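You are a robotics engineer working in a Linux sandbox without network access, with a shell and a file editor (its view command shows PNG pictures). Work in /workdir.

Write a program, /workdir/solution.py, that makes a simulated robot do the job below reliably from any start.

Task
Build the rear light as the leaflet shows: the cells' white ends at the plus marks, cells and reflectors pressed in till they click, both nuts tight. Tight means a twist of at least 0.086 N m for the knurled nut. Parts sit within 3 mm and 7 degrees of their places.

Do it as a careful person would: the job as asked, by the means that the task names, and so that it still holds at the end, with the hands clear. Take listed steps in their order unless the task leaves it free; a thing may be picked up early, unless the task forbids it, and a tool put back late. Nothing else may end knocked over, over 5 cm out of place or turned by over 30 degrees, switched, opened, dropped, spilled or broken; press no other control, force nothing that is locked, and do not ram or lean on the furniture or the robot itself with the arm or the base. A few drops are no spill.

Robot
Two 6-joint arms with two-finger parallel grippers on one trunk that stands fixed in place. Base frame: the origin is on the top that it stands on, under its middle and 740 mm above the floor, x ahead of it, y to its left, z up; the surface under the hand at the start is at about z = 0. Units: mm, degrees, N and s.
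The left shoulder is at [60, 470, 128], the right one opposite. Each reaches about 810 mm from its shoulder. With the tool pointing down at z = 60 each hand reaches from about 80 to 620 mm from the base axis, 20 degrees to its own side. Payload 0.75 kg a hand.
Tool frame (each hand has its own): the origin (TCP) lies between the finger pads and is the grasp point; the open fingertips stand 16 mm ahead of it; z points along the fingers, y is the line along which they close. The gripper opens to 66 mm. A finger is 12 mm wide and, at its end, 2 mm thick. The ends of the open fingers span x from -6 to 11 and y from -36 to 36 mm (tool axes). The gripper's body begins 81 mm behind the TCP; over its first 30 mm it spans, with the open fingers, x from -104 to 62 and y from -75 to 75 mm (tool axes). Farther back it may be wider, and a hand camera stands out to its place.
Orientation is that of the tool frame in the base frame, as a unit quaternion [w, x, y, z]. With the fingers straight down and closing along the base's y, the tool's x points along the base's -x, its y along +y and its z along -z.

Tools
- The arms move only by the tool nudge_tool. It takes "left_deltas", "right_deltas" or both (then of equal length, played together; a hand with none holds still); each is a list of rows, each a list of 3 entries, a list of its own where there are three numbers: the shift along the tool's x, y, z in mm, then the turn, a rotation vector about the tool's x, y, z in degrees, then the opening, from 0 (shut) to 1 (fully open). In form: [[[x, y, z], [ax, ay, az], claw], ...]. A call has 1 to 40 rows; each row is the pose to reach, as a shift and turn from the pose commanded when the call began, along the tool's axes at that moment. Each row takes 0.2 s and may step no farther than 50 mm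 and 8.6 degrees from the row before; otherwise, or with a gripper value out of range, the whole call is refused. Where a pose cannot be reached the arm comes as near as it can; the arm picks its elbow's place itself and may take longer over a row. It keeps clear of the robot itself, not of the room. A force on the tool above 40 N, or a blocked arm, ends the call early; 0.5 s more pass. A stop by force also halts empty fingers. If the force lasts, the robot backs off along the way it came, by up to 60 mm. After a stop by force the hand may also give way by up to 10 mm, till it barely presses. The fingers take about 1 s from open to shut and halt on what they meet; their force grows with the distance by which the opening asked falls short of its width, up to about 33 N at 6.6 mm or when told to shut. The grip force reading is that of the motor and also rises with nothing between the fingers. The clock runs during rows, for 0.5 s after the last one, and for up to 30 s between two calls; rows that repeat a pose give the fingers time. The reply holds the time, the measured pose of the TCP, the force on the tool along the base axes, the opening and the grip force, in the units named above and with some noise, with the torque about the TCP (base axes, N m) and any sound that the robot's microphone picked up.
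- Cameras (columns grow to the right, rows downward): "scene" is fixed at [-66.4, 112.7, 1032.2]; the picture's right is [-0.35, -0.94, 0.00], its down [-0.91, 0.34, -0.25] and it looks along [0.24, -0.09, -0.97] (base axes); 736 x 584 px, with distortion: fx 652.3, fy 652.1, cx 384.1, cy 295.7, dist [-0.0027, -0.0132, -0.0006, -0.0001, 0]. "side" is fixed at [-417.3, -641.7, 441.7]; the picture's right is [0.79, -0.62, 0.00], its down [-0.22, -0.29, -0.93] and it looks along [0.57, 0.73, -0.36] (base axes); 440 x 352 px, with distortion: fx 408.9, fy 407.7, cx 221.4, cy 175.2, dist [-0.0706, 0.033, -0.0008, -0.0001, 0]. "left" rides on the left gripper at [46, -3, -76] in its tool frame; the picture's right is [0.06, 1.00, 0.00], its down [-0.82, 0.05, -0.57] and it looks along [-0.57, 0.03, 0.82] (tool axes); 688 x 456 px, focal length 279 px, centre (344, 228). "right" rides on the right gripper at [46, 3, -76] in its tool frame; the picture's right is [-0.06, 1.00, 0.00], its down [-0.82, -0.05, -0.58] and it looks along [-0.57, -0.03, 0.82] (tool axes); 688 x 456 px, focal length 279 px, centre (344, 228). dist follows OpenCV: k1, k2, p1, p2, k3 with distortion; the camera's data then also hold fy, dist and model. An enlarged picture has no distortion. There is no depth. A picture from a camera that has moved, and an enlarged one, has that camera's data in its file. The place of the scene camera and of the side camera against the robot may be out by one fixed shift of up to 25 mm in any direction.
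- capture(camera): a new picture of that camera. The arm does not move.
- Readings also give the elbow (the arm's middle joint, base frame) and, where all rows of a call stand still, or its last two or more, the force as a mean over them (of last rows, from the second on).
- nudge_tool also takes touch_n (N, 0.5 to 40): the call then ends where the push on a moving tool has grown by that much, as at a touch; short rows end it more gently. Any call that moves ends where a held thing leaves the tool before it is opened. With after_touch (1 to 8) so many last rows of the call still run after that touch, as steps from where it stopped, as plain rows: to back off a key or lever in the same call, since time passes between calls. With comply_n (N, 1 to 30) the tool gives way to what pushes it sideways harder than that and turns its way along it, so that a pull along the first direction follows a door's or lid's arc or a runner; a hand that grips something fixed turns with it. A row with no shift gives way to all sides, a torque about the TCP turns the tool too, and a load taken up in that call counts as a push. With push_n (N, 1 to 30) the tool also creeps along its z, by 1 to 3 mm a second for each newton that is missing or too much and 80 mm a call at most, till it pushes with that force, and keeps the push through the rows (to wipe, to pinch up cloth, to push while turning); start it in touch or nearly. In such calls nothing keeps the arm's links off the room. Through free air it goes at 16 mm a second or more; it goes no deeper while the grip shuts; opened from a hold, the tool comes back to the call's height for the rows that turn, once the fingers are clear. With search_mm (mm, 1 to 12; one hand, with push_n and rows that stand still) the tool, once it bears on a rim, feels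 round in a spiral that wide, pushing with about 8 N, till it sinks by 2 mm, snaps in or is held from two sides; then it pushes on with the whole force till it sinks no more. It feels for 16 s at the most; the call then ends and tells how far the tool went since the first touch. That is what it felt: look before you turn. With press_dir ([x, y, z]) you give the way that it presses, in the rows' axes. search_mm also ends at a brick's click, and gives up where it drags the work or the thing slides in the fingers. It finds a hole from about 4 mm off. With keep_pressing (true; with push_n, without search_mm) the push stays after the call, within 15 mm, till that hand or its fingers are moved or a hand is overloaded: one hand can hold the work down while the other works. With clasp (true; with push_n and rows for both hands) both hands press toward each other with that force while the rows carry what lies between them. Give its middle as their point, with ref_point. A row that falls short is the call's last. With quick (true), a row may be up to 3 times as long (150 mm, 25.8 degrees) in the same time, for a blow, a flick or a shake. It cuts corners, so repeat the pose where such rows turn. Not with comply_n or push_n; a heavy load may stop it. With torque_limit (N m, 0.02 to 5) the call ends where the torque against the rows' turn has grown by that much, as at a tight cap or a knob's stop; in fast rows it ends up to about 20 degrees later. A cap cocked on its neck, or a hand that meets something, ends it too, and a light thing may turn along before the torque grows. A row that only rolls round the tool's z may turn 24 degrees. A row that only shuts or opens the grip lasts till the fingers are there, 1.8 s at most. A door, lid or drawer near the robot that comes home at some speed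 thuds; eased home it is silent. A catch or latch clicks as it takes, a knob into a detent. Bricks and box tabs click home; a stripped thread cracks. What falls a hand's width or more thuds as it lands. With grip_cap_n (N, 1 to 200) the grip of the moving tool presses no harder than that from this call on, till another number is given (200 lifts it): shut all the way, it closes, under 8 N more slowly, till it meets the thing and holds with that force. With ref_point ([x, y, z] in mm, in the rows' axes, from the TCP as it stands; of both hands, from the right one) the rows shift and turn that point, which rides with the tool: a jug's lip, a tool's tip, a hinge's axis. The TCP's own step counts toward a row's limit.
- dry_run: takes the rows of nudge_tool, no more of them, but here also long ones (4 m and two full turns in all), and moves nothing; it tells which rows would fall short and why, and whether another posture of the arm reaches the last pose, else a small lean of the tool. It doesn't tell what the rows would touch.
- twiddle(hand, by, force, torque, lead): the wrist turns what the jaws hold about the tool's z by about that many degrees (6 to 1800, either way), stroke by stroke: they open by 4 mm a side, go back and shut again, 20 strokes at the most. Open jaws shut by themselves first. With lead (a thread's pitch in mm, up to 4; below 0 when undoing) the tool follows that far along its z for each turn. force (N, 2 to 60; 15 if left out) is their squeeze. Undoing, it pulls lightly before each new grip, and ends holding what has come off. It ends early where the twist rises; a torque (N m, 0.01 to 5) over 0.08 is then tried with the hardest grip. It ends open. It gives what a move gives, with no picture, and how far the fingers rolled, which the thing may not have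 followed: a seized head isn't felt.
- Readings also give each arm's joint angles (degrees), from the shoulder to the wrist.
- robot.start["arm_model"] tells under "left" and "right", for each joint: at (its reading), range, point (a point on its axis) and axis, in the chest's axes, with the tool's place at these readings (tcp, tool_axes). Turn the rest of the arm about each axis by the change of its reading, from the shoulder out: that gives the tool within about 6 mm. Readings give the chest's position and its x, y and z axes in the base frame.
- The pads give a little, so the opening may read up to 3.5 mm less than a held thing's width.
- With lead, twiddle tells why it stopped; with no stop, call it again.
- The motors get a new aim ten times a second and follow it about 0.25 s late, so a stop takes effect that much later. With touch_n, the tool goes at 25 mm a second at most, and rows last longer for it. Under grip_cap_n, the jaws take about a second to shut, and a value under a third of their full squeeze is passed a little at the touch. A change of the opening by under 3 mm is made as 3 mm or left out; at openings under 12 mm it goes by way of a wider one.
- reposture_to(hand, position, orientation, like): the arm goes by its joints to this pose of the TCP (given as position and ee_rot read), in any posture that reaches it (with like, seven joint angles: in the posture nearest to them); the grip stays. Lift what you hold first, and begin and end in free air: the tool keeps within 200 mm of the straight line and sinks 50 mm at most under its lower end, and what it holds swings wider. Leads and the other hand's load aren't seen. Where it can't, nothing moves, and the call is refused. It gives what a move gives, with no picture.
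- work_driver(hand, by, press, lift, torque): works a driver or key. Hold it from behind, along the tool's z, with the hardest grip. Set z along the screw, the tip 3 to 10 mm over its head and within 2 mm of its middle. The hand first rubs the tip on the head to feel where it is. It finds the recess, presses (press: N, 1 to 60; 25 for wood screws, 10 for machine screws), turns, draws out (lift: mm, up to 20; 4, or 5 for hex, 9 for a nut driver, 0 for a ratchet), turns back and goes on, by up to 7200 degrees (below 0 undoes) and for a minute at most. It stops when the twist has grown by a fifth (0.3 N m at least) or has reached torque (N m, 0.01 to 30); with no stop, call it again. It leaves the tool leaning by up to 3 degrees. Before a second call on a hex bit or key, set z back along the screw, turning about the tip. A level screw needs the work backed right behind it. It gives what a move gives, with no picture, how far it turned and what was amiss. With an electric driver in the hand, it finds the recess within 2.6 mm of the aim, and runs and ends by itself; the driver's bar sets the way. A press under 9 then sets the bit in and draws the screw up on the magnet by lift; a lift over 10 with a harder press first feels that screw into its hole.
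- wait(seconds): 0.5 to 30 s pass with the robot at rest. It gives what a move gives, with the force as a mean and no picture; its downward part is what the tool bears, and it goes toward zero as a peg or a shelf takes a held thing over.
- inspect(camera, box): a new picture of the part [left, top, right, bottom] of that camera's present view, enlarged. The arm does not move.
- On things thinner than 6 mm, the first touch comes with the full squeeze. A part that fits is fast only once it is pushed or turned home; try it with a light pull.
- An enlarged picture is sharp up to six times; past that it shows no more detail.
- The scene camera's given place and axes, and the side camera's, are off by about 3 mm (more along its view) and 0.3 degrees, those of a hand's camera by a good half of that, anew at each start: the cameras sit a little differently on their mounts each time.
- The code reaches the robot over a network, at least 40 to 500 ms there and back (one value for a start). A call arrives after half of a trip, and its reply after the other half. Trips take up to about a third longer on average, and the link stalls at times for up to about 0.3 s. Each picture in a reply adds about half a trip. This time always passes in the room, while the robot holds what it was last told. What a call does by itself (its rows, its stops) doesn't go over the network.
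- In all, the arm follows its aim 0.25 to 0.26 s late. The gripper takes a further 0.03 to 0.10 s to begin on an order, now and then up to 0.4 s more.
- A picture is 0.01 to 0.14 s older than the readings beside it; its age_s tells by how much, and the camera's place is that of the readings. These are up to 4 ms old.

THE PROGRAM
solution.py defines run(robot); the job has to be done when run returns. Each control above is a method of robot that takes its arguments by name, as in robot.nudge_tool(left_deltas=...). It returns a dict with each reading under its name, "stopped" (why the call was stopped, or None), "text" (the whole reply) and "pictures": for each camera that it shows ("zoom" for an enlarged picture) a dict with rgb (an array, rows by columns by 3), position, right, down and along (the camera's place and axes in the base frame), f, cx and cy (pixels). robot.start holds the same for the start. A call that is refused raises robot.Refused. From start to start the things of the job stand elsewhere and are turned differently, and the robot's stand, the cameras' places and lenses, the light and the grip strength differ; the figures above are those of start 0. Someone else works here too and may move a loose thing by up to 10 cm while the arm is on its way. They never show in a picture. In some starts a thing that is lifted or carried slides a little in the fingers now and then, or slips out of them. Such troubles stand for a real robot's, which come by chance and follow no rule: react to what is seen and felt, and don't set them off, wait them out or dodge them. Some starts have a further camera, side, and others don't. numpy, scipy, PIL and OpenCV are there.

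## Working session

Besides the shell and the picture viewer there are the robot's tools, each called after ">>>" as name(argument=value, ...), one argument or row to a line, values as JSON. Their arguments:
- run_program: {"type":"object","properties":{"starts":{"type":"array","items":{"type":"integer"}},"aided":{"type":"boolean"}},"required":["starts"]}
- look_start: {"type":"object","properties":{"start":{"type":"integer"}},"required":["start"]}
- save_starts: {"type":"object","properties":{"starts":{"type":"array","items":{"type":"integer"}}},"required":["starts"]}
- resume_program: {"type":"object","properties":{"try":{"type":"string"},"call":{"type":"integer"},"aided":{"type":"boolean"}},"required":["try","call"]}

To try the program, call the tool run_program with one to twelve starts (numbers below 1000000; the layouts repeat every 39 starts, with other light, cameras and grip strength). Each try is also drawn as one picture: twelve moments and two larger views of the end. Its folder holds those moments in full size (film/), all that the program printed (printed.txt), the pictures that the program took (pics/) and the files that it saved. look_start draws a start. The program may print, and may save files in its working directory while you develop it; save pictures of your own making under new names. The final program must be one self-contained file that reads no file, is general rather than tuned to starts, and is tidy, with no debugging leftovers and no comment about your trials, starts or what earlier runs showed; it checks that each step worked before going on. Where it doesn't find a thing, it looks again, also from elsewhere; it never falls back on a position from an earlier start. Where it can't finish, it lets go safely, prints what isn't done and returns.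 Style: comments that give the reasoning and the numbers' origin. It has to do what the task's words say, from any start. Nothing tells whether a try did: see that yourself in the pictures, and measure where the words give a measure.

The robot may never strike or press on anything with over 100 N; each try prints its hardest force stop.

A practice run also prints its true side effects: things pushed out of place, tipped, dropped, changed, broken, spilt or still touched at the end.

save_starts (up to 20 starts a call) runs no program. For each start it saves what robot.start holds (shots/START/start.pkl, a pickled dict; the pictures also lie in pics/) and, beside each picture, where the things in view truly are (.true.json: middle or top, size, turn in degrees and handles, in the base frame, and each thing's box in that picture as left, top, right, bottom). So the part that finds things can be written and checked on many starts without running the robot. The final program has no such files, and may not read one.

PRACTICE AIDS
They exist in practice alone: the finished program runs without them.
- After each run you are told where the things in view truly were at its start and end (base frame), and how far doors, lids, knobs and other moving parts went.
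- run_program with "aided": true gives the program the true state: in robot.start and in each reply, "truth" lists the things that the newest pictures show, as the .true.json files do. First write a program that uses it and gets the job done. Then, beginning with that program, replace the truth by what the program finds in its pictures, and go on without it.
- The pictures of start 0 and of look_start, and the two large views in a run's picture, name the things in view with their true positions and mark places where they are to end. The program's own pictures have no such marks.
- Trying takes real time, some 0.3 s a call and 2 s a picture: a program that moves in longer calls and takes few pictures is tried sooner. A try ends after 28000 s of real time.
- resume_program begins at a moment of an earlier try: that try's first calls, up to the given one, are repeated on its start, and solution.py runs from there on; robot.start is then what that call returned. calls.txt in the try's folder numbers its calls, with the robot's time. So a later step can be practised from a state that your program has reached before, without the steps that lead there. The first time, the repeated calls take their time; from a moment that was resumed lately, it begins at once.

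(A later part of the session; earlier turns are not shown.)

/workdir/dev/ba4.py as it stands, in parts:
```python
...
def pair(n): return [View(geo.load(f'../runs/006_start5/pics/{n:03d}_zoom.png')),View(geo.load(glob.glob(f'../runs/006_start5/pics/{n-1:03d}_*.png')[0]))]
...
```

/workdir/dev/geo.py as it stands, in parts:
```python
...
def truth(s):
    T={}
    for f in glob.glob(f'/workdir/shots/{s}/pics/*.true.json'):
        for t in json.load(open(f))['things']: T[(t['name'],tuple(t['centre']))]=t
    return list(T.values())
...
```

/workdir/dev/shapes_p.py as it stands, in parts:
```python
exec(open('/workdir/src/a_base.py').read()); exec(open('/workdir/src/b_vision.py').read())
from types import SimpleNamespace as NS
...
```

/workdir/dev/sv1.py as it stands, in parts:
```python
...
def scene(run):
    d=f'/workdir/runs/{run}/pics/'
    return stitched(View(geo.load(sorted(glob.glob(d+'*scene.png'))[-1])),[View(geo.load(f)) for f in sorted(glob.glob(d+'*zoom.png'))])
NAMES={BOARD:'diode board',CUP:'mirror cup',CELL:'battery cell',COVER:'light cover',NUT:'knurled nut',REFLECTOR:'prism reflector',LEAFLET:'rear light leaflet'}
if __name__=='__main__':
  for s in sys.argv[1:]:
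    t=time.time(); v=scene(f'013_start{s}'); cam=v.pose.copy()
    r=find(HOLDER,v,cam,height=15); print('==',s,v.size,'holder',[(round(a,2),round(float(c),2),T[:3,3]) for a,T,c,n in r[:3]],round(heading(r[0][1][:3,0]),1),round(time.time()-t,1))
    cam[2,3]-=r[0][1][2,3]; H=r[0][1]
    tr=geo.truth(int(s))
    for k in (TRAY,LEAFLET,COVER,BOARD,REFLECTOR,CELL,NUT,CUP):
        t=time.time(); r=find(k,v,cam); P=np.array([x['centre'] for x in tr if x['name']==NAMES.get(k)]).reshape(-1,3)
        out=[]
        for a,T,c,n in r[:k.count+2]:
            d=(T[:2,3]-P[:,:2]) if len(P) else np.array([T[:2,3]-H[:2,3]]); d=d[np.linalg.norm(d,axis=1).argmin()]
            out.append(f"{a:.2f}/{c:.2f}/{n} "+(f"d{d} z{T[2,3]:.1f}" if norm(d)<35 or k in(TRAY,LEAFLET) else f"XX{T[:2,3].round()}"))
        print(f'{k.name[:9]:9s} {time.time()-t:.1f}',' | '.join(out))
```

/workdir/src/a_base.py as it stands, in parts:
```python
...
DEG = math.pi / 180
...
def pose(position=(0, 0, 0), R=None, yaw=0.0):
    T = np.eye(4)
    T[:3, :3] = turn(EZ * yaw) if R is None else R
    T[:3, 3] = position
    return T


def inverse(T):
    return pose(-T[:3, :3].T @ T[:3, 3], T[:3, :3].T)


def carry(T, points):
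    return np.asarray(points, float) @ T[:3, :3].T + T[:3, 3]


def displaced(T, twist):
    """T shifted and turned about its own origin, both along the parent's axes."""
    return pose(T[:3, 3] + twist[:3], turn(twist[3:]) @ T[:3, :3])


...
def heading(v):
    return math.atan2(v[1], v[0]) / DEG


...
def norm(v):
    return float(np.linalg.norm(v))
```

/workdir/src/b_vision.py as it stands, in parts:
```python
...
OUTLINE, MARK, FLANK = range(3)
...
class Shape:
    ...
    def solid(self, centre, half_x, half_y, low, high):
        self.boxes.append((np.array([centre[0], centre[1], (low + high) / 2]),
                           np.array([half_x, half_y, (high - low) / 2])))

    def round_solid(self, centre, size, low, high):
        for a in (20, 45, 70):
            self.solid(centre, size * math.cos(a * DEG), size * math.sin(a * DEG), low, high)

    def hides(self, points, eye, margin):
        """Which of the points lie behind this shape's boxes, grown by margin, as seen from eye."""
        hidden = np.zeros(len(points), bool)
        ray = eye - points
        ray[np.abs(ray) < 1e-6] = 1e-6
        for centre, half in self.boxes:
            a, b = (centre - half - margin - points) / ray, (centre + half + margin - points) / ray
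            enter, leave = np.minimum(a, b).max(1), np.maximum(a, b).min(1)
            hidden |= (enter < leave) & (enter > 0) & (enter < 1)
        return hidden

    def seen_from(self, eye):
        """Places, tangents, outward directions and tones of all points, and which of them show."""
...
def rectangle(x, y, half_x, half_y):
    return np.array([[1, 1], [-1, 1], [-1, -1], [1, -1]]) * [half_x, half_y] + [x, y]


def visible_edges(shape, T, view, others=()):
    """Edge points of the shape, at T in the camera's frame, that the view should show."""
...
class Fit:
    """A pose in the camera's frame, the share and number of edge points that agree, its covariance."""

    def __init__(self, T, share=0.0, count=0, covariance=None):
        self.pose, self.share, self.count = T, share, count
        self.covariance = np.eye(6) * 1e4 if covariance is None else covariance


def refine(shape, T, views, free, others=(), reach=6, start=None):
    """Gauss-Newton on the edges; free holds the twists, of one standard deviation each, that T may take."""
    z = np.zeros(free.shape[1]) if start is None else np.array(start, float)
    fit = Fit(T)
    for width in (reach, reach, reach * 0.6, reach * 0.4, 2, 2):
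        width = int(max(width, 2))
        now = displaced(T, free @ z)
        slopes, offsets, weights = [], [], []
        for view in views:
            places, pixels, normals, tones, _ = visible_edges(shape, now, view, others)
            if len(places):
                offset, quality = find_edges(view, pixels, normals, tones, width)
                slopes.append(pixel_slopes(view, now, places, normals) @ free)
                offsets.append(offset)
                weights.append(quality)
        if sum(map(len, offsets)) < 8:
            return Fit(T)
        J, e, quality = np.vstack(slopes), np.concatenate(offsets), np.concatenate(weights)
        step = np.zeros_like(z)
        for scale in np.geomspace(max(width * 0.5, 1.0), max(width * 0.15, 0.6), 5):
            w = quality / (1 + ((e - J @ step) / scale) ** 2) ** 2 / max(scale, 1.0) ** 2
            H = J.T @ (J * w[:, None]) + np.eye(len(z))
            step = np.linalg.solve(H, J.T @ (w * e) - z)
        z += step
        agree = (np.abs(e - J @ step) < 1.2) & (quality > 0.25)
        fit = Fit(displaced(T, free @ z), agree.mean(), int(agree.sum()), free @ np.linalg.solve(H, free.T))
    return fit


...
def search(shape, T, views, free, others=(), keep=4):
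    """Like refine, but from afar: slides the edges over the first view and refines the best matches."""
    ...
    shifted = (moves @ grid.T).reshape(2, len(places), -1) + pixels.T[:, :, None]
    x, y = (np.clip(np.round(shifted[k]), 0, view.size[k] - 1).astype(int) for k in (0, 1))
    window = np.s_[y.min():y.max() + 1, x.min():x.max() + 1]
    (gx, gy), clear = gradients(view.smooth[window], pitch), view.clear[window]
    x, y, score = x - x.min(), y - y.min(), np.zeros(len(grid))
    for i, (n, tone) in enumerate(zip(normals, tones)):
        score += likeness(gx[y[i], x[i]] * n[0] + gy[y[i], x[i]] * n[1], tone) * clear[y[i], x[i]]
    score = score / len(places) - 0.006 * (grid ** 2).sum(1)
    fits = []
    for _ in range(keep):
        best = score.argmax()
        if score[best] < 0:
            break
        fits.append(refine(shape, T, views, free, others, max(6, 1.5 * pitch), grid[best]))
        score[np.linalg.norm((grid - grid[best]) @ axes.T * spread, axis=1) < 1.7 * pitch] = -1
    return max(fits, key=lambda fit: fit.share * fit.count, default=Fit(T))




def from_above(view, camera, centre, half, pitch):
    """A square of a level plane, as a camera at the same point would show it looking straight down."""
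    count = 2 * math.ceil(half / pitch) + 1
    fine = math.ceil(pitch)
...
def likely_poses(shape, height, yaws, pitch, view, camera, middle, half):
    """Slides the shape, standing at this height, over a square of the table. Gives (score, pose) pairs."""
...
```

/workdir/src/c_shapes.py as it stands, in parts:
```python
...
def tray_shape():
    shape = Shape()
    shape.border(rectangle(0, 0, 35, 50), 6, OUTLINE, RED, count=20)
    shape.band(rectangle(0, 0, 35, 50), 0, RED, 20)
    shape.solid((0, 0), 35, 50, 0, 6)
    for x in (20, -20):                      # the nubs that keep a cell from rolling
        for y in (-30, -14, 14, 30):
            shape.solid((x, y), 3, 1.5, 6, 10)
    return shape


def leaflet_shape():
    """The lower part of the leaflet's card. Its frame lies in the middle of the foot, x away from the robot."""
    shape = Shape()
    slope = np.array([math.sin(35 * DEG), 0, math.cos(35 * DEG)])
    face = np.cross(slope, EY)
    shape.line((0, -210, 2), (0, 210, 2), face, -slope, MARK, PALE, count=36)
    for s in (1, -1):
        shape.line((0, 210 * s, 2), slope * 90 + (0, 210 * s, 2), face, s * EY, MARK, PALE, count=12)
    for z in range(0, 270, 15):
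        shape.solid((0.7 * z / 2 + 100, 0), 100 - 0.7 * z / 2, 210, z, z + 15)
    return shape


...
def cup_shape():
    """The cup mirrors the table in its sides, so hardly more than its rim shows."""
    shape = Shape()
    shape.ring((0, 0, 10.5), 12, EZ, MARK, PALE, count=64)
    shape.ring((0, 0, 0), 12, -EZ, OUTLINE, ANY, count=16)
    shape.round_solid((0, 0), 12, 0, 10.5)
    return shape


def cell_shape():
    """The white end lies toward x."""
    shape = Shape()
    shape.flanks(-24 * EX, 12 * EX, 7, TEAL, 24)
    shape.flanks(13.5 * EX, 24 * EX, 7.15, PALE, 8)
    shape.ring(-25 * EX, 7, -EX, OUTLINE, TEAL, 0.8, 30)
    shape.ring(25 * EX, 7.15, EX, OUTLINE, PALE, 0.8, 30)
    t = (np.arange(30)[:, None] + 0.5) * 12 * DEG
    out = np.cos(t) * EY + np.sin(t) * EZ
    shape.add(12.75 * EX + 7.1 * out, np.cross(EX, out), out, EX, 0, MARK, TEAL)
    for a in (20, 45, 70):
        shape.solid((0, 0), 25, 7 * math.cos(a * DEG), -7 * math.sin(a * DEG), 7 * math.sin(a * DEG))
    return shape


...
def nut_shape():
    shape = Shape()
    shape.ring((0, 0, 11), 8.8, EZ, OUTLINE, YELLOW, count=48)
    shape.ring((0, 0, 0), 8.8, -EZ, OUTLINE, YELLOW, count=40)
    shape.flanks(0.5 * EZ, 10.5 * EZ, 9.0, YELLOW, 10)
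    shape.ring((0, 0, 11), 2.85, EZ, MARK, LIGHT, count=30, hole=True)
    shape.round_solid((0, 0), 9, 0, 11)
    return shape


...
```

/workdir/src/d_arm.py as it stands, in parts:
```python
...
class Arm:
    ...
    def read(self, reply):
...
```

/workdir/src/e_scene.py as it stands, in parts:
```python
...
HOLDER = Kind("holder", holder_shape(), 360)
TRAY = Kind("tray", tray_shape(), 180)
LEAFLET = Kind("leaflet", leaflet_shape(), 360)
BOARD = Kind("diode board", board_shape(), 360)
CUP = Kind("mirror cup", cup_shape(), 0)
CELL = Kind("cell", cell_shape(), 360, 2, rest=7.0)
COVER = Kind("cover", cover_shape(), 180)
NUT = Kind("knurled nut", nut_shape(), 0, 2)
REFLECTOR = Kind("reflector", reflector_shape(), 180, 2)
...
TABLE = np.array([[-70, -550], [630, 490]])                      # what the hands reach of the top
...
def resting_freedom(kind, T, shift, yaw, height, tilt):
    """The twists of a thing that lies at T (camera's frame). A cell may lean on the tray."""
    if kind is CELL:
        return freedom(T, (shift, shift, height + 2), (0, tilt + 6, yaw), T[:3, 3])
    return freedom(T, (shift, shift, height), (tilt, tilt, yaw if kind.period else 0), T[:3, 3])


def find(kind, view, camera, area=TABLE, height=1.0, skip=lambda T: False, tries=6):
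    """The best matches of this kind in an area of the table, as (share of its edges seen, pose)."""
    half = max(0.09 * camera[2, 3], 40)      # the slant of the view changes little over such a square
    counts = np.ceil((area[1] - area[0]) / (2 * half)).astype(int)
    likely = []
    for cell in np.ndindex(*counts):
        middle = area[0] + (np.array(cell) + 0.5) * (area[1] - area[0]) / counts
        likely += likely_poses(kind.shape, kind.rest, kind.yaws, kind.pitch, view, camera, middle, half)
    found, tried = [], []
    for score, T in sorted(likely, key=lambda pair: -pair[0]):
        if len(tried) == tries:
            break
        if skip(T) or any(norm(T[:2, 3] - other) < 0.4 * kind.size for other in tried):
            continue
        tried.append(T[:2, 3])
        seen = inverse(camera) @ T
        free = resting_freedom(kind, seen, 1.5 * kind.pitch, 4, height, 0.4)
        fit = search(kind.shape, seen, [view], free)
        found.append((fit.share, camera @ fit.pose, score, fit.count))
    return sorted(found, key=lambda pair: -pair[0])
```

View /workdir/dev/a.png

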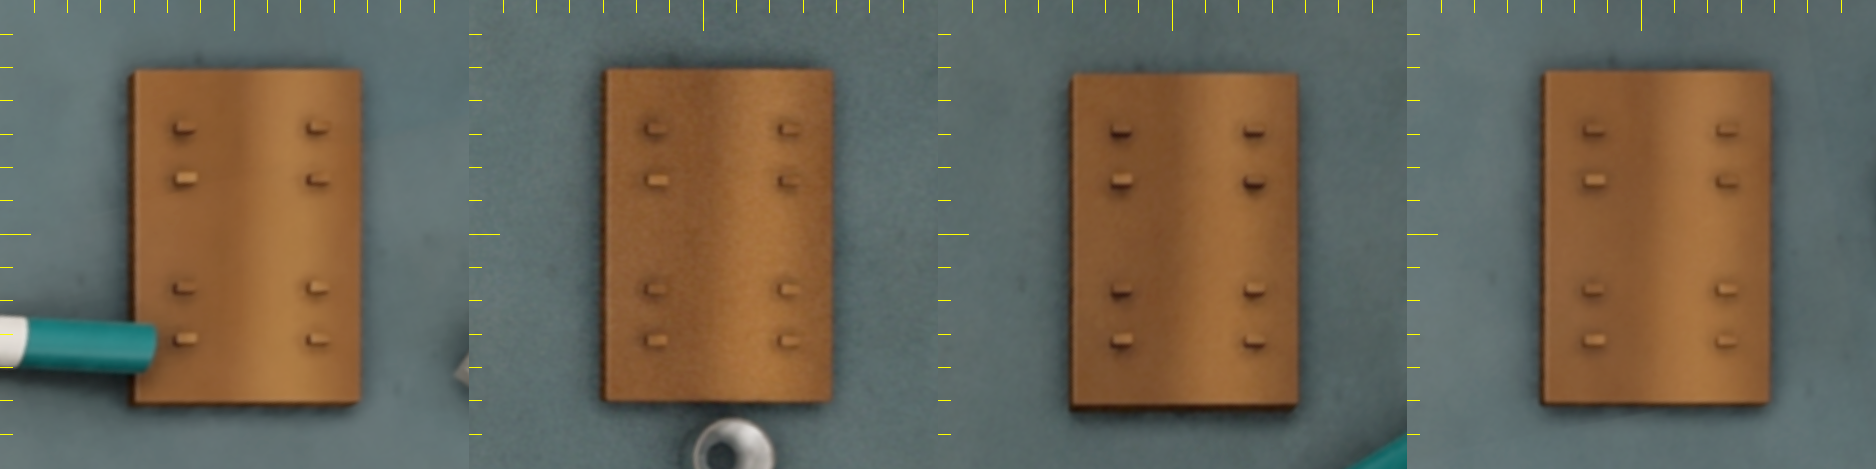

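```bash
cd /workdir && python3 - <<'EOF'
s=open('src/c_shapes.py').read()
s=s.replace("rectangle(0, 0, 35, 50)","rectangle(0, 0, 34, 50)").replace("shape.solid((0, 0), 35, 50, 0, 6)","shape.solid((0, 0), 34, 50, 0, 6)").replace("(-30, -14, 14, 30)","(-31.7, -16.3, 16.3, 31.7)").replace("3, 1.5, 6, 10)","3, 1.5, 6, 9.5)")
open('src/c_shapes.py','w').write(s)
s=open('src/b_vision.py').read()
s=s.replace('''    def hides(self''','''    def distance(self, points):
        """From each point to the nearest box; below zero inside."""
        centres, halves = np.transpose(self.boxes, (1, 0, 2))
        beyond = np.abs(points[:, None] - centres) - halves
        return (np.linalg.norm(np.maximum(beyond, 0), axis=2) + np.minimum(beyond.max(2), 0)).min(1)

    def hides(self''')
open('src/b_vision.py','w').write(s)
s=open('src/e_scene.py').read()
i=s.index('def find(kind')
s=s[:i]+'''class Thing:
    def __init__(self, kind, T, quality=1.0):
        self.kind, self.pose, self.quality = kind, T, quality

    def covers(self, point, eye):
        """Whether the point lies in this thing, or behind it as seen from eye."""
        point, eye = carry(inverse(self.pose), [point, eye])
        shape = self.kind.shape
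        return shape.distance(point[None])[0] < 1 or shape.hides(point[None], eye, 0)[0]


def occluders(things, camera):
    return [(thing.kind.shape, inverse(camera) @ thing.pose) for thing in things]


def find(kind, view, camera, known=(), area=TABLE, height=1.0, tries=5):
    """Things of this kind in an area of the table and apart from the known ones, the best first."""
    half = max(0.09 * camera[2, 3], 40)      # the slant of the view changes little over such a square
    counts = np.ceil((area[1] - area[0]) / (2 * half)).astype(int)
    likely = []
    for cell in np.ndindex(*counts):
        middle = area[0] + (np.array(cell) + 0.5) * (area[1] - area[0]) / counts
        likely += likely_poses(kind.shape, kind.rest, kind.yaws, kind.pitch, view, camera, middle, half)
    found = []
    for score, T in sorted(likely, key=lambda pair: -pair[0]):
        middle = np.r_[T[:2, 3], 10]
        if any(norm(T[:2, 3] - other.pose[:2, 3]) < 0.5 * kind.size for other in found) or any(
                thing.covers(middle, camera[:3, 3]) for thing in known if thing.kind is not TRAY):
            continue
        seen = inverse(camera) @ T
        fit = search(kind.shape, seen, [view], resting_freedom(kind, seen, 1.5 * kind.pitch, 4, height, 0.4))
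        found.append(Thing(kind, camera @ fit.pose, (fit.share + score) / 2))
        if len(found) == tries:
            break
    return sorted(found, key=lambda thing: -thing.quality)
'''
open('src/e_scene.py','w').write(s)
EOF
cd dev && python3 - <<'EOF'
s=open('sv1.py').read()
i=s.index("if __name__")
s=s[:i]+'''if __name__=='__main__':
  for s in sys.argv[1:]:
    t=time.time(); v=scene(f'013_start{s}'); cam=v.pose.copy()
    r=find(HOLDER,v,cam,height=15,tries=2); H=r[0].pose; print('==',s,'holder',[round(float(x.quality),2) for x in r],H[:3,3],H[:3,2]*57,round(heading(H[:3,0]),1),round(time.time()-t,1))
    cam[2,3]-=H[2,3]; H[2,3]=0; known=[r[0]]
    tr=geo.truth(int(s)); line=''
    for k in (LEAFLET,COVER,TRAY,BOARD,REFLECTOR,CELL,NUT,CUP):
        t=time.time(); r=find(k,v,cam,known); P=np.array([x['centre'] for x in tr if x['name']==NAMES.get(k)]).reshape(-1,3)
        out=[]; known+=r[:k.count]
        for x in r[:k.count+1]:
            T=x.pose; d=(T[:2,3]-P[:,:2]) if len(P) else np.array([T[:2,3]-H[:2,3]-[59,220]]); d=d+([96,0] if k is LEAFLET else 0); d=d[np.linalg.norm(d,axis=1).argmin()]
            out.append(f"{x.quality:.2f}"+("" if norm(d)<35 else f"X"))
        line+=f'{k.name[:7]} '+' '.join(out)+' | '
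    print(line)
'''
open('sv1.py','w').write(s)
EOF
(python3 sv1.py 0 1 3 7 8 10 > o1.txt & python3 sv1.py 14 15 17 18 20 27 > o2.txt; wait; cat o1.txt o2.txt)
```

```text
== 0 holder [0.77, 0.28] [258.4  55.9  30.9] [ 0.1  0.1 57. ] -0.0 6.2
leaflet 0.83 0.52X | cover 0.78 0.38X | tray 0.74 0.58X | diode b 0.81 0.34X | reflect 0.72 0.65 0.46X | cell 0.93 0.85 0.62 | knurled 0.91 0.88 0.45 | mirror  0.89 0.40X | 
== 1 holder [0.75, 0.3] [217.9   8.6  23.7] [-0.2 -0.1 57. ] -0.3 6.3
leaflet 0.83 0.55X | cover 0.86 0.33X | tray 0.83 0.68X | diode b 0.83 0.34X | reflect 0.79 0.75 0.41X | cell 0.84 0.77 0.65 | knurled 0.90 0.89 0.42X | mirror  0.78 0.49X | 
== 3 holder [0.72, 0.23] [260.6   7.4  23.2] [-0.  0. 57.] -179.9 7.7
leaflet 0.86X 0.83 | cover 0.72 0.38X | tray 0.75 0.53X | diode b 0.81 0.31 | reflect 0.79 0.70 0.57X | cell 0.92 0.77 0.61X | knurled 0.87 0.85 0.42X | mirror  0.83 0.46X | 
== 7 holder [0.78, 0.26] [267.9  58.9  13.9] [-0.1 -0.1 57. ] 0.0 6.5
leaflet 0.83 0.55X | cover 0.83 0.39X | tray 0.74 0.49X | diode b 0.83 0.34 | reflect 0.67 0.67 0.47X | cell 0.86 0.84 0.57 | knurled 0.90 0.89 0.39X | mirror  0.73 0.54X | 
== 8 holder [0.8, 0.29] [264.8  10.9  18.8] [-0.1 -0.2 57. ] 0.0 6.1
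leaflet 0.83 0.47X | cover 0.79 0.39X | tray 0.78 0.41X | diode b 0.85 0.35X | reflect 0.80 0.74 0.43X | cell 0.86 0.81 0.70X | knurled 0.89 0.87 0.41X | mirror  0.46X 0.43X | 
== 10 holder [0.79, 0.29] [313.5   8.9  23. ] [-0.2  0.1 57. ] 0.1 6.4
leaflet 0.82 0.56X | cover 0.82 0.37X | tray 0.79 0.54X | diode b 0.76 0.31 | reflect 0.72 0.68 0.45X | cell 0.85 0.82 0.53X | knurled 0.92 0.86 0.46X | mirror  0.90 0.40X | 
== 14 holder [0.76, 0.27] [263.5   6.9  14. ] [-0.2  0.  57. ] -0.2 6.1
leaflet 0.82 0.51X | cover 0.76 0.37X | tray 0.77 0.53X | diode b 0.82 0.32 | reflect 0.76 0.72 0.45X | cell 0.85 0.69 0.51X | knurled 0.91 0.87 0.44X | mirror  0.88 0.31X | 
== 15 holder [0.8, 0.31] [163.9  62.5  14.6] [-0.2 -0.  57. ] -0.2 8.6
leaflet 0.83 0.54X | cover 0.81 0.36X | tray 0.91 0.51X | diode b 0.85 0.36X | reflect 0.82 0.81 0.50X | cell 0.87 0.70 0.57 | knurled 0.89 0.88 0.42X | mirror  0.83 0.55X | 
== 17 holder [0.8, 0.27] [260.4 -44.2  16. ] [ 0.1  0.1 57. ] 0.1 6.4
leaflet 0.83 0.53X | cover 0.77 0.35X | tray 0.69 0.56X | diode b 0.82 0.34X | reflect 0.85 0.80 0.44X | cell 0.84 0.84 0.57X | knurled 0.90 0.89 0.42X | mirror  0.88 0.36X | 
== 18 holder [0.76, 0.3] [256.   60.8  19.2] [ 0.1  0.  57. ] -0.3 5.9
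leaflet 0.82 0.51X | cover 0.78 0.40X | tray 0.77 0.49X | diode b 0.75 0.29X | reflect 0.79 0.69 0.42X | cell 0.87 0.76 0.58X | knurled 0.90 0.85 0.45X | mirror  0.87 0.31X | 
== 20 holder [0.79, 0.27] [306.6  10.1  24.8] [-0.1  0.2 57. ] 0.1 8.5
leaflet 0.83 0.52X | cover 0.84 0.33X | tray 0.85 0.52X | diode b 0.82 0.31 | reflect 0.77 0.76 0.45X | cell 0.89 0.81 0.57X | knurled 0.88 0.87 0.44X | mirror  0.84 0.39X | 
== 27 holder [0.82, 0.28] [265.3  62.   15.6] [-0.2 -0.1 57. ] -0.2 4.7
leaflet 0.83 0.50X | cover 0.83 0.33X | tray 0.71 0.54X | diode b 0.81 0.34 | reflect 0.76 0.74 0.46X | cell 0.86 0.74 0.62 | knurled 0.89 0.89 0.47X | mirror  0.88 0.44X | 
```

```bash
cd /workdir/dev && cat > t5.py <<'EOF'
from sv1 import *
ims=[]
for s in sys.argv[1:]:
    v=scene(f'013_start{s}'); cam=v.pose.copy()
    r=find(HOLDER,v,cam,height=15,tries=1,area=np.array([[120,-80],[360,120]])); H=r[0].pose; cam[2,3]-=H[2,3]; H[2,3]=0; known=[r[0]]
    im=(255*(v.rgb[:,:,::-1]/255)**.7).astype(np.uint8)
    for k in (LEAFLET,COVER,TRAY,BOARD,REFLECTOR,CELL,NUT,CUP):
        r=find(k,v,cam,known); known+=r[:k.count]
        for i,x in enumerate(r[:k.count+1]):
            px=visible_edges(k.shape,inverse(cam)@x.pose,v)[1]
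            for p in px: cv2.circle(im,tuple(p.round().astype(int)),2,(0,255,0) if i<k.count else (255,0,255),-1)
            cv2.putText(im,f'{k.name[:4]} {x.quality:.2f}',tuple(px[0].astype(int)),0,.7,(0,255,255),2)
    ims.append(cv2.resize(im,(1400,int(1400*im.shape[0]/im.shape[1])),interpolation=cv2.INTER_AREA))
cv2.imwrite('a.png',np.vstack(ims))
EOF
python3 t5.py 3
```

```text
(no output)
```

View /workdir/dev/a.png

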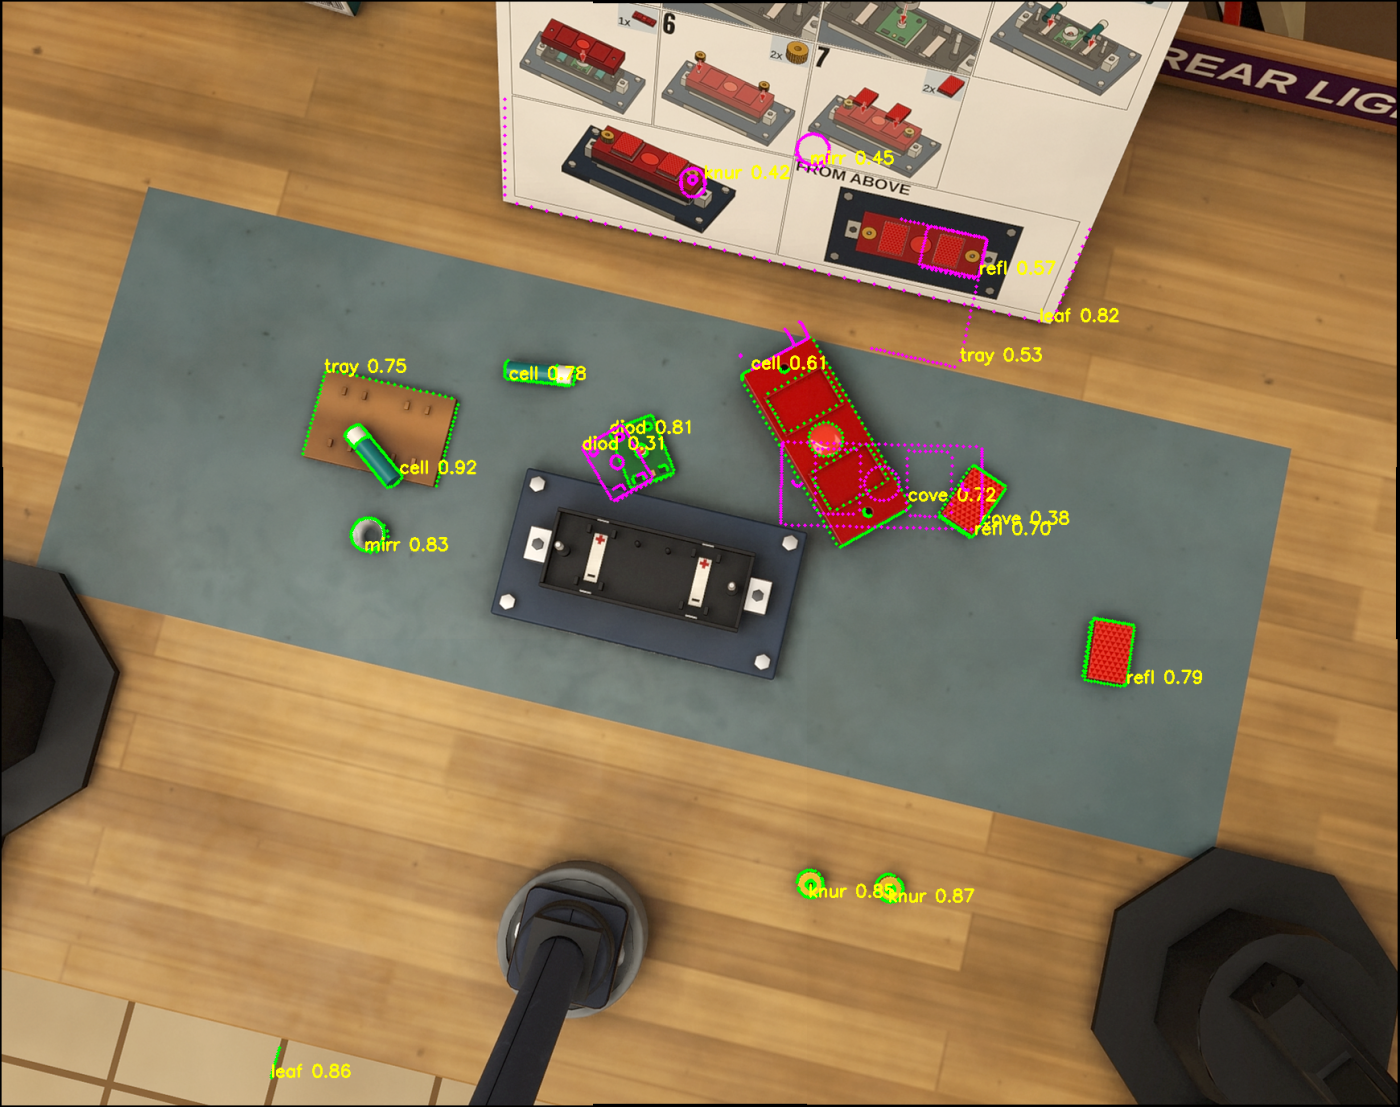

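```bash
cd /workdir && python3 - <<'EOF'
s=open('src/b_vision.py').read()
s=s.replace('''    """A pose in the camera's frame, the share and number of edge points that agree, its covariance."""

    def __init__(self, T, share=0.0, count=0, covariance=None):
        self.pose, self.share, self.count = T, share, count
''','''    """A pose in the camera's frame with its covariance, the share and number of edge points that
    agree with it, and how many standard deviations it lies from what was expected."""

    def __init__(self, T, share=0.0, count=0, covariance=None, strain=0.0):
        self.pose, self.share, self.count, self.strain = T, share, count, strain
''')
s=s.replace('''        fit = Fit(displaced(T, free @ z), agree.mean(), int(agree.sum()), free @ np.linalg.solve(H, free.T))
''','''        fit = Fit(displaced(T, free @ z), agree.mean(), int(agree.sum()), free @ np.linalg.solve(H, free.T), norm(z))
''')
s=s.replace('''    return max(fits, key=lambda fit: fit.share * fit.count, default=Fit(T))''','''    return max(fits, key=lambda fit: fit.share * fit.count * (fit.strain < 7), default=Fit(T))''')
s=s.replace('''    def distance(self''','''    def join(self, other, T):
        """Takes in another shape that stands at T, square to this one."""
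        rows = other.points.copy()
        rows[:, :3] = carry(T, rows[:, :3])
        rows[:, 3:12] = (rows[:, 3:12].reshape(-1, 3) @ T[:3, :3].T).reshape(-1, 9)
        rows[rows[:, 13] == FLANK, 6] = other.points[rows[:, 13] == FLANK, 6]
        self.points = np.vstack([self.points, rows])
        self.boxes += [(carry(T, centre), half) for centre, half in other.boxes]

    def distance(self''')
open('src/b_vision.py','w').write(s)
s=open('src/e_scene.py').read()
s=s.replace('''        seen = inverse(camera) @ T
        fit = search(kind.shape, seen, [view], resting_freedom(kind, seen, 1.5 * kind.pitch, 4, height, 0.4))
        found.append(Thing(kind, camera @ fit.pose, (fit.share + score) / 2))
        if len(found) == tries:
            break
    return sorted(found, key=lambda thing: -thing.quality)
''','''        fits = []
        for yaw in (0, 180) if kind in (HOLDER, BOARD) else (0,):        # these two look much alike both ways
            seen = inverse(camera) @ T @ pose(yaw=yaw)
            fits.append(search(kind.shape, seen, [view], resting_freedom(kind, seen, 1.5 * kind.pitch, 4, height, 0.4)))
        fit = max(fits, key=lambda fit: fit.count)
        share = min(fit.share, 1.3 * fit.count / kind.shape.seen_from(inverse(fit.pose)[:3, 3])[4].sum())
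        found.append(Thing(kind, camera @ fit.pose, (share + score) / 2 * (fit.strain < 7)))
        if len(found) == tries:
            break
    apart = []
    for thing in sorted(found, key=lambda thing: -thing.quality):
        if all(other.distance(thing.pose[None, :3, 3])[0] > 4 for other in apart):
            apart.append(thing)
    return apart
''')
s=s.replace('''    def covers(self''','''    def distance(self, points):
        return self.kind.shape.distance(carry(inverse(self.pose), points))

    def covers(self''')
open('src/e_scene.py','w').write(s)
EOF
cd dev; (python3 sv1.py 0 1 3 7 8 10 > o1.txt & python3 sv1.py 14 15 17 18 20 27 > o2.txt; wait; cat o1.txt o2.txt)
```

```text
== 0 holder [0.77, 0.28] [258.4  55.9  30.9] [ 0.1  0.1 57. ] -0.0 6.7
leaflet 0.83 0.49X | cover 0.78 0.38X | tray 0.74 0.58X | diode b 0.81 0.34X | reflect 0.72 0.65 0.46X | cell 0.93 0.85 0.56X | knurled 0.91 0.88 0.34X | mirror  0.89 0.40X | 
== 1 holder [0.75, 0.3] [217.9   8.6  23.7] [-0.2 -0.1 57. ] -0.3 6.4
leaflet 0.83 0.55X | cover 0.86 0.33X | tray 0.83 0.68X | diode b 0.83 0.34X | reflect 0.79 0.75 0.41X | cell 0.84 0.77 0.58X | knurled 0.90 0.89 0.42X | mirror  0.78 0.49X | 
== 3 holder [0.77, 0.23] [260.6   7.4  23.2] [-0.  0. 57.] 0.1 7.9
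leaflet 0.86X 0.83 | cover 0.72 0.34X | tray 0.74 0.53X | diode b 0.81 0.26X | reflect 0.79 0.70 0.57X | cell 0.92 0.77 0.61X | knurled 0.87 0.85 0.42X | mirror  0.83 0.45X | 
== 7 holder [0.78, 0.27] [267.9  58.9  13.9] [-0.1 -0.1 57. ] 0.0 6.6
leaflet 0.83 0.55X | cover 0.83 0.39X | tray 0.74 0.49X | diode b 0.83 0.34 | reflect 0.67 0.67 0.47X | cell 0.86 0.84 0.57 | knurled 0.90 0.89 0.39X | mirror  0.73 0.54X | 
== 8 holder [0.8, 0.29] [264.8  10.9  18.8] [-0.1 -0.2 57. ] 0.0 6.4
leaflet 0.83 0.47X | cover 0.79 0.33X | tray 0.78 0.41X | diode b 0.85 0.35X | reflect 0.80 0.74 0.43X | cell 0.86 0.81 0.70X | knurled 0.89 0.87 0.41X | mirror  0.46X 0.43X | 
== 10 holder [0.79, 0.29] [313.5   8.9  23. ] [-0.2  0.1 57. ] 0.1 6.6
leaflet 0.82 0.56X | cover 0.82 0.30X | tray 0.79 0.54X | diode b 0.76 0.31 | reflect 0.72 0.68 0.45X | cell 0.85 0.82 0.53X | knurled 0.92 0.86 0.46X | mirror  0.90 0.40X | 
== 14 holder [0.76, 0.28] [263.5   6.9  14. ] [-0.2  0.  57. ] -0.2 6.8
leaflet 0.82 0.51X | cover 0.76 0.31X | tray 0.77 0.53X | diode b 0.82 0.32 | reflect 0.76 0.72 0.45X | cell 0.85 0.69 0.51X | knurled 0.91 0.87 0.44X | mirror  0.88 0.31X | 
== 15 holder [0.8, 0.31] [163.9  62.5  14.6] [-0.2 -0.  57. ] -0.2 9.1
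leaflet 0.83 0.49X | cover 0.81 0.36X | tray 0.91 0.51X | diode b 0.85 0.38X | reflect 0.82 0.81 0.50X | cell 0.87 0.70 0.57 | knurled 0.89 0.88 0.42X | mirror  0.83 0.55X | 
== 17 holder [0.8, 0.27] [260.4 -44.2  16. ] [ 0.1  0.1 57. ] 0.1 7.1
leaflet 0.83 0.46X | cover 0.77 0.35X | tray 0.69 0.56X | diode b 0.82 0.34X | reflect 0.85 0.80 0.44X | cell 0.84 0.84 0.57X | knurled 0.90 0.89 0.42X | mirror  0.88 0.36X | 
== 18 holder [0.76, 0.3] [256.   60.8  19.2] [ 0.1  0.  57. ] -0.3 6.6
leaflet 0.82 0.51X | cover 0.78 0.35X | tray 0.77 0.49X | diode b 0.75 0.29X | reflect 0.79 0.69 0.42X | cell 0.87 0.76 0.58X | knurled 0.90 0.85 0.45X | mirror  0.87 0.31X | 
== 20 holder [0.79, 0.28] [306.6  10.1  24.8] [-0.1  0.2 57. ] 0.1 9.3
leaflet 0.83 0.48X | cover 0.84 0.32X | tray 0.85 0.52X | diode b 0.82 0.28 | reflect 0.77 0.76 0.45X | cell 0.89 0.81 0.57X | knurled 0.88 0.87 0.44X | mirror  0.84 0.39X | 
== 27 holder [0.82, 0.28] [265.3  62.   15.6] [-0.2 -0.1 57. ] -0.2 5.1
leaflet 0.83 0.33X | cover 0.83 0.33X | tray 0.71 0.54X | diode b 0.81 0.34 | reflect 0.76 0.74 0.46X | cell 0.86 0.74 0.58 | knurled 0.89 0.89 0.47X | mirror  0.88 0.44X | 
```

```bash
cd /workdir && python3 - <<'EOF'
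s=open('src/c_shapes.py').read()
s=s.replace("shape.solid((0, 0), 25, 7 * math.cos(a * DEG), -7 * math.sin(a * DEG), 7 * math.sin(a * DEG))","shape.solid((0, 0), 24.5, 6.6 * math.cos(a * DEG), -6.6 * math.sin(a * DEG), 6.6 * math.sin(a * DEG))")
s=s.replace("shape.round_solid((0, 0), 12, 0, 10.5)","shape.round_solid((0, 0), 11.6, 0, 10.2)").replace("shape.round_solid((0, 0), 9, 0, 11)","shape.round_solid((0, 0), 8.5, 0, 10.7)")
s=s.replace("shape.solid((0.7 * z / 2 + 100, 0), 100 - 0.7 * z / 2, 210, z, z + 15)","shape.solid((0.35 * z + 105, 0), 95 - 0.35 * z, 209, z, z + 15)")
open('src/c_shapes.py','w').write(s)
s=open('src/e_scene.py').read()
s=s.replace('''        share = min(fit.share, 1.3 * fit.count / kind.shape.seen_from(inverse(fit.pose)[:3, 3])[4].sum())
''','''        shown = kind.shape.seen_from(inverse(fit.pose)[:3, 3])[4]
        share = min(fit.share, 1.3 * fit.count / max(shown.sum(), len(shown) / 3))
''')
open('src/e_scene.py','w').write(s)
EOF
cd dev; (python3 sv1.py 0 1 3 7 8 10 > o1.txt & python3 sv1.py 14 15 17 18 20 27 > o2.txt; wait; cat o1.txt o2.txt | grep -v ==)
```

```text
leaflet 0.83 0.52X | cover 0.78 0.38X | tray 0.74 0.57X | diode b 0.81 0.34X | reflect 0.72 0.65 0.46X | cell 0.94 0.82 0.44X | knurled 0.88 0.86 0.34X | mirror  0.89 0.40X | 
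leaflet 0.83 0.55X | cover 0.86 0.34X | tray 0.83 0.68X | diode b 0.83 0.34X | reflect 0.79 0.75 0.41X | cell 0.83 0.75 0.41X | knurled 0.89 0.85 0.42X | mirror  0.78 0.49X | 
leaflet 0.83 0.50X | cover 0.72 0.34X | tray 0.74 0.53X | diode b 0.81 0.24X | reflect 0.79 0.70 0.46X | cell 0.92 0.72 0.43X | knurled 0.87 0.84 0.39X | mirror  0.83 0.37X | 
leaflet 0.83 0.55X | cover 0.83 0.38X | tray 0.74 0.49X | diode b 0.83 0.34 | reflect 0.67 0.67 0.47X | cell 0.87 0.86 0.44X | knurled 0.87 0.87 0.38X | mirror  0.73 0.54X | 
leaflet 0.83 0.47X | cover 0.79 0.35X | tray 0.78 0.41X | diode b 0.85 0.35X | reflect 0.80 0.74 0.43X | cell 0.86 0.72 0.41X | knurled 0.89 0.87 0.40X | mirror  0.46X 0.43X | 
leaflet 0.82 0.56X | cover 0.82 0.34X | tray 0.79 0.54X | diode b 0.76 0.31 | reflect 0.72 0.68 0.45X | cell 0.87 0.77 | knurled 0.87 0.87 0.48X | mirror  0.90 0.40X | 
leaflet 0.82 0.51X | cover 0.76 0.31X | tray 0.77 0.53X | diode b 0.82 0.32 | reflect 0.76 0.72 0.45X | cell 0.84 0.73 0.41X | knurled 0.89 0.87 0.44X | mirror  0.88 0.35X | 
leaflet 0.83 0.49X | cover 0.81 0.36X | tray 0.91 0.51X | diode b 0.85 0.38X | reflect 0.82 0.81 0.50X | cell 0.87 0.68 0.48X | knurled 0.87 0.85 0.45X | mirror  0.83 0.56X | 
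leaflet 0.83 0.53X | cover 0.77 0.34X | tray 0.69 0.56X | diode b 0.82 0.34X | reflect 0.85 0.80 0.44X | cell 0.84 0.78 0.41X | knurled 0.88 0.87 0.46X | mirror  0.88 0.42X | 
leaflet 0.82 0.51X | cover 0.78 0.35X | tray 0.77 0.52X | diode b 0.75 0.29X | reflect 0.79 0.69 0.42X | cell 0.78 0.74 0.39X | knurled 0.90 0.85 0.42X | mirror  0.87 0.36X | 
leaflet 0.83 0.59X | cover 0.84 0.34X | tray 0.85 0.49X | diode b 0.82 0.28 | reflect 0.77 0.76 0.45X | cell 0.89 0.73 0.38X | knurled 0.87 0.87 0.45X | mirror  0.84 0.39X | 
leaflet 0.83 0.50X | cover 0.83 0.33X | tray 0.71 0.54X | diode b 0.81 0.34 | reflect 0.76 0.74 0.46X | cell 0.77 0.73 0.37X | knurled 0.88 0.88 0.51X | mirror  0.88 0.44X | 
```

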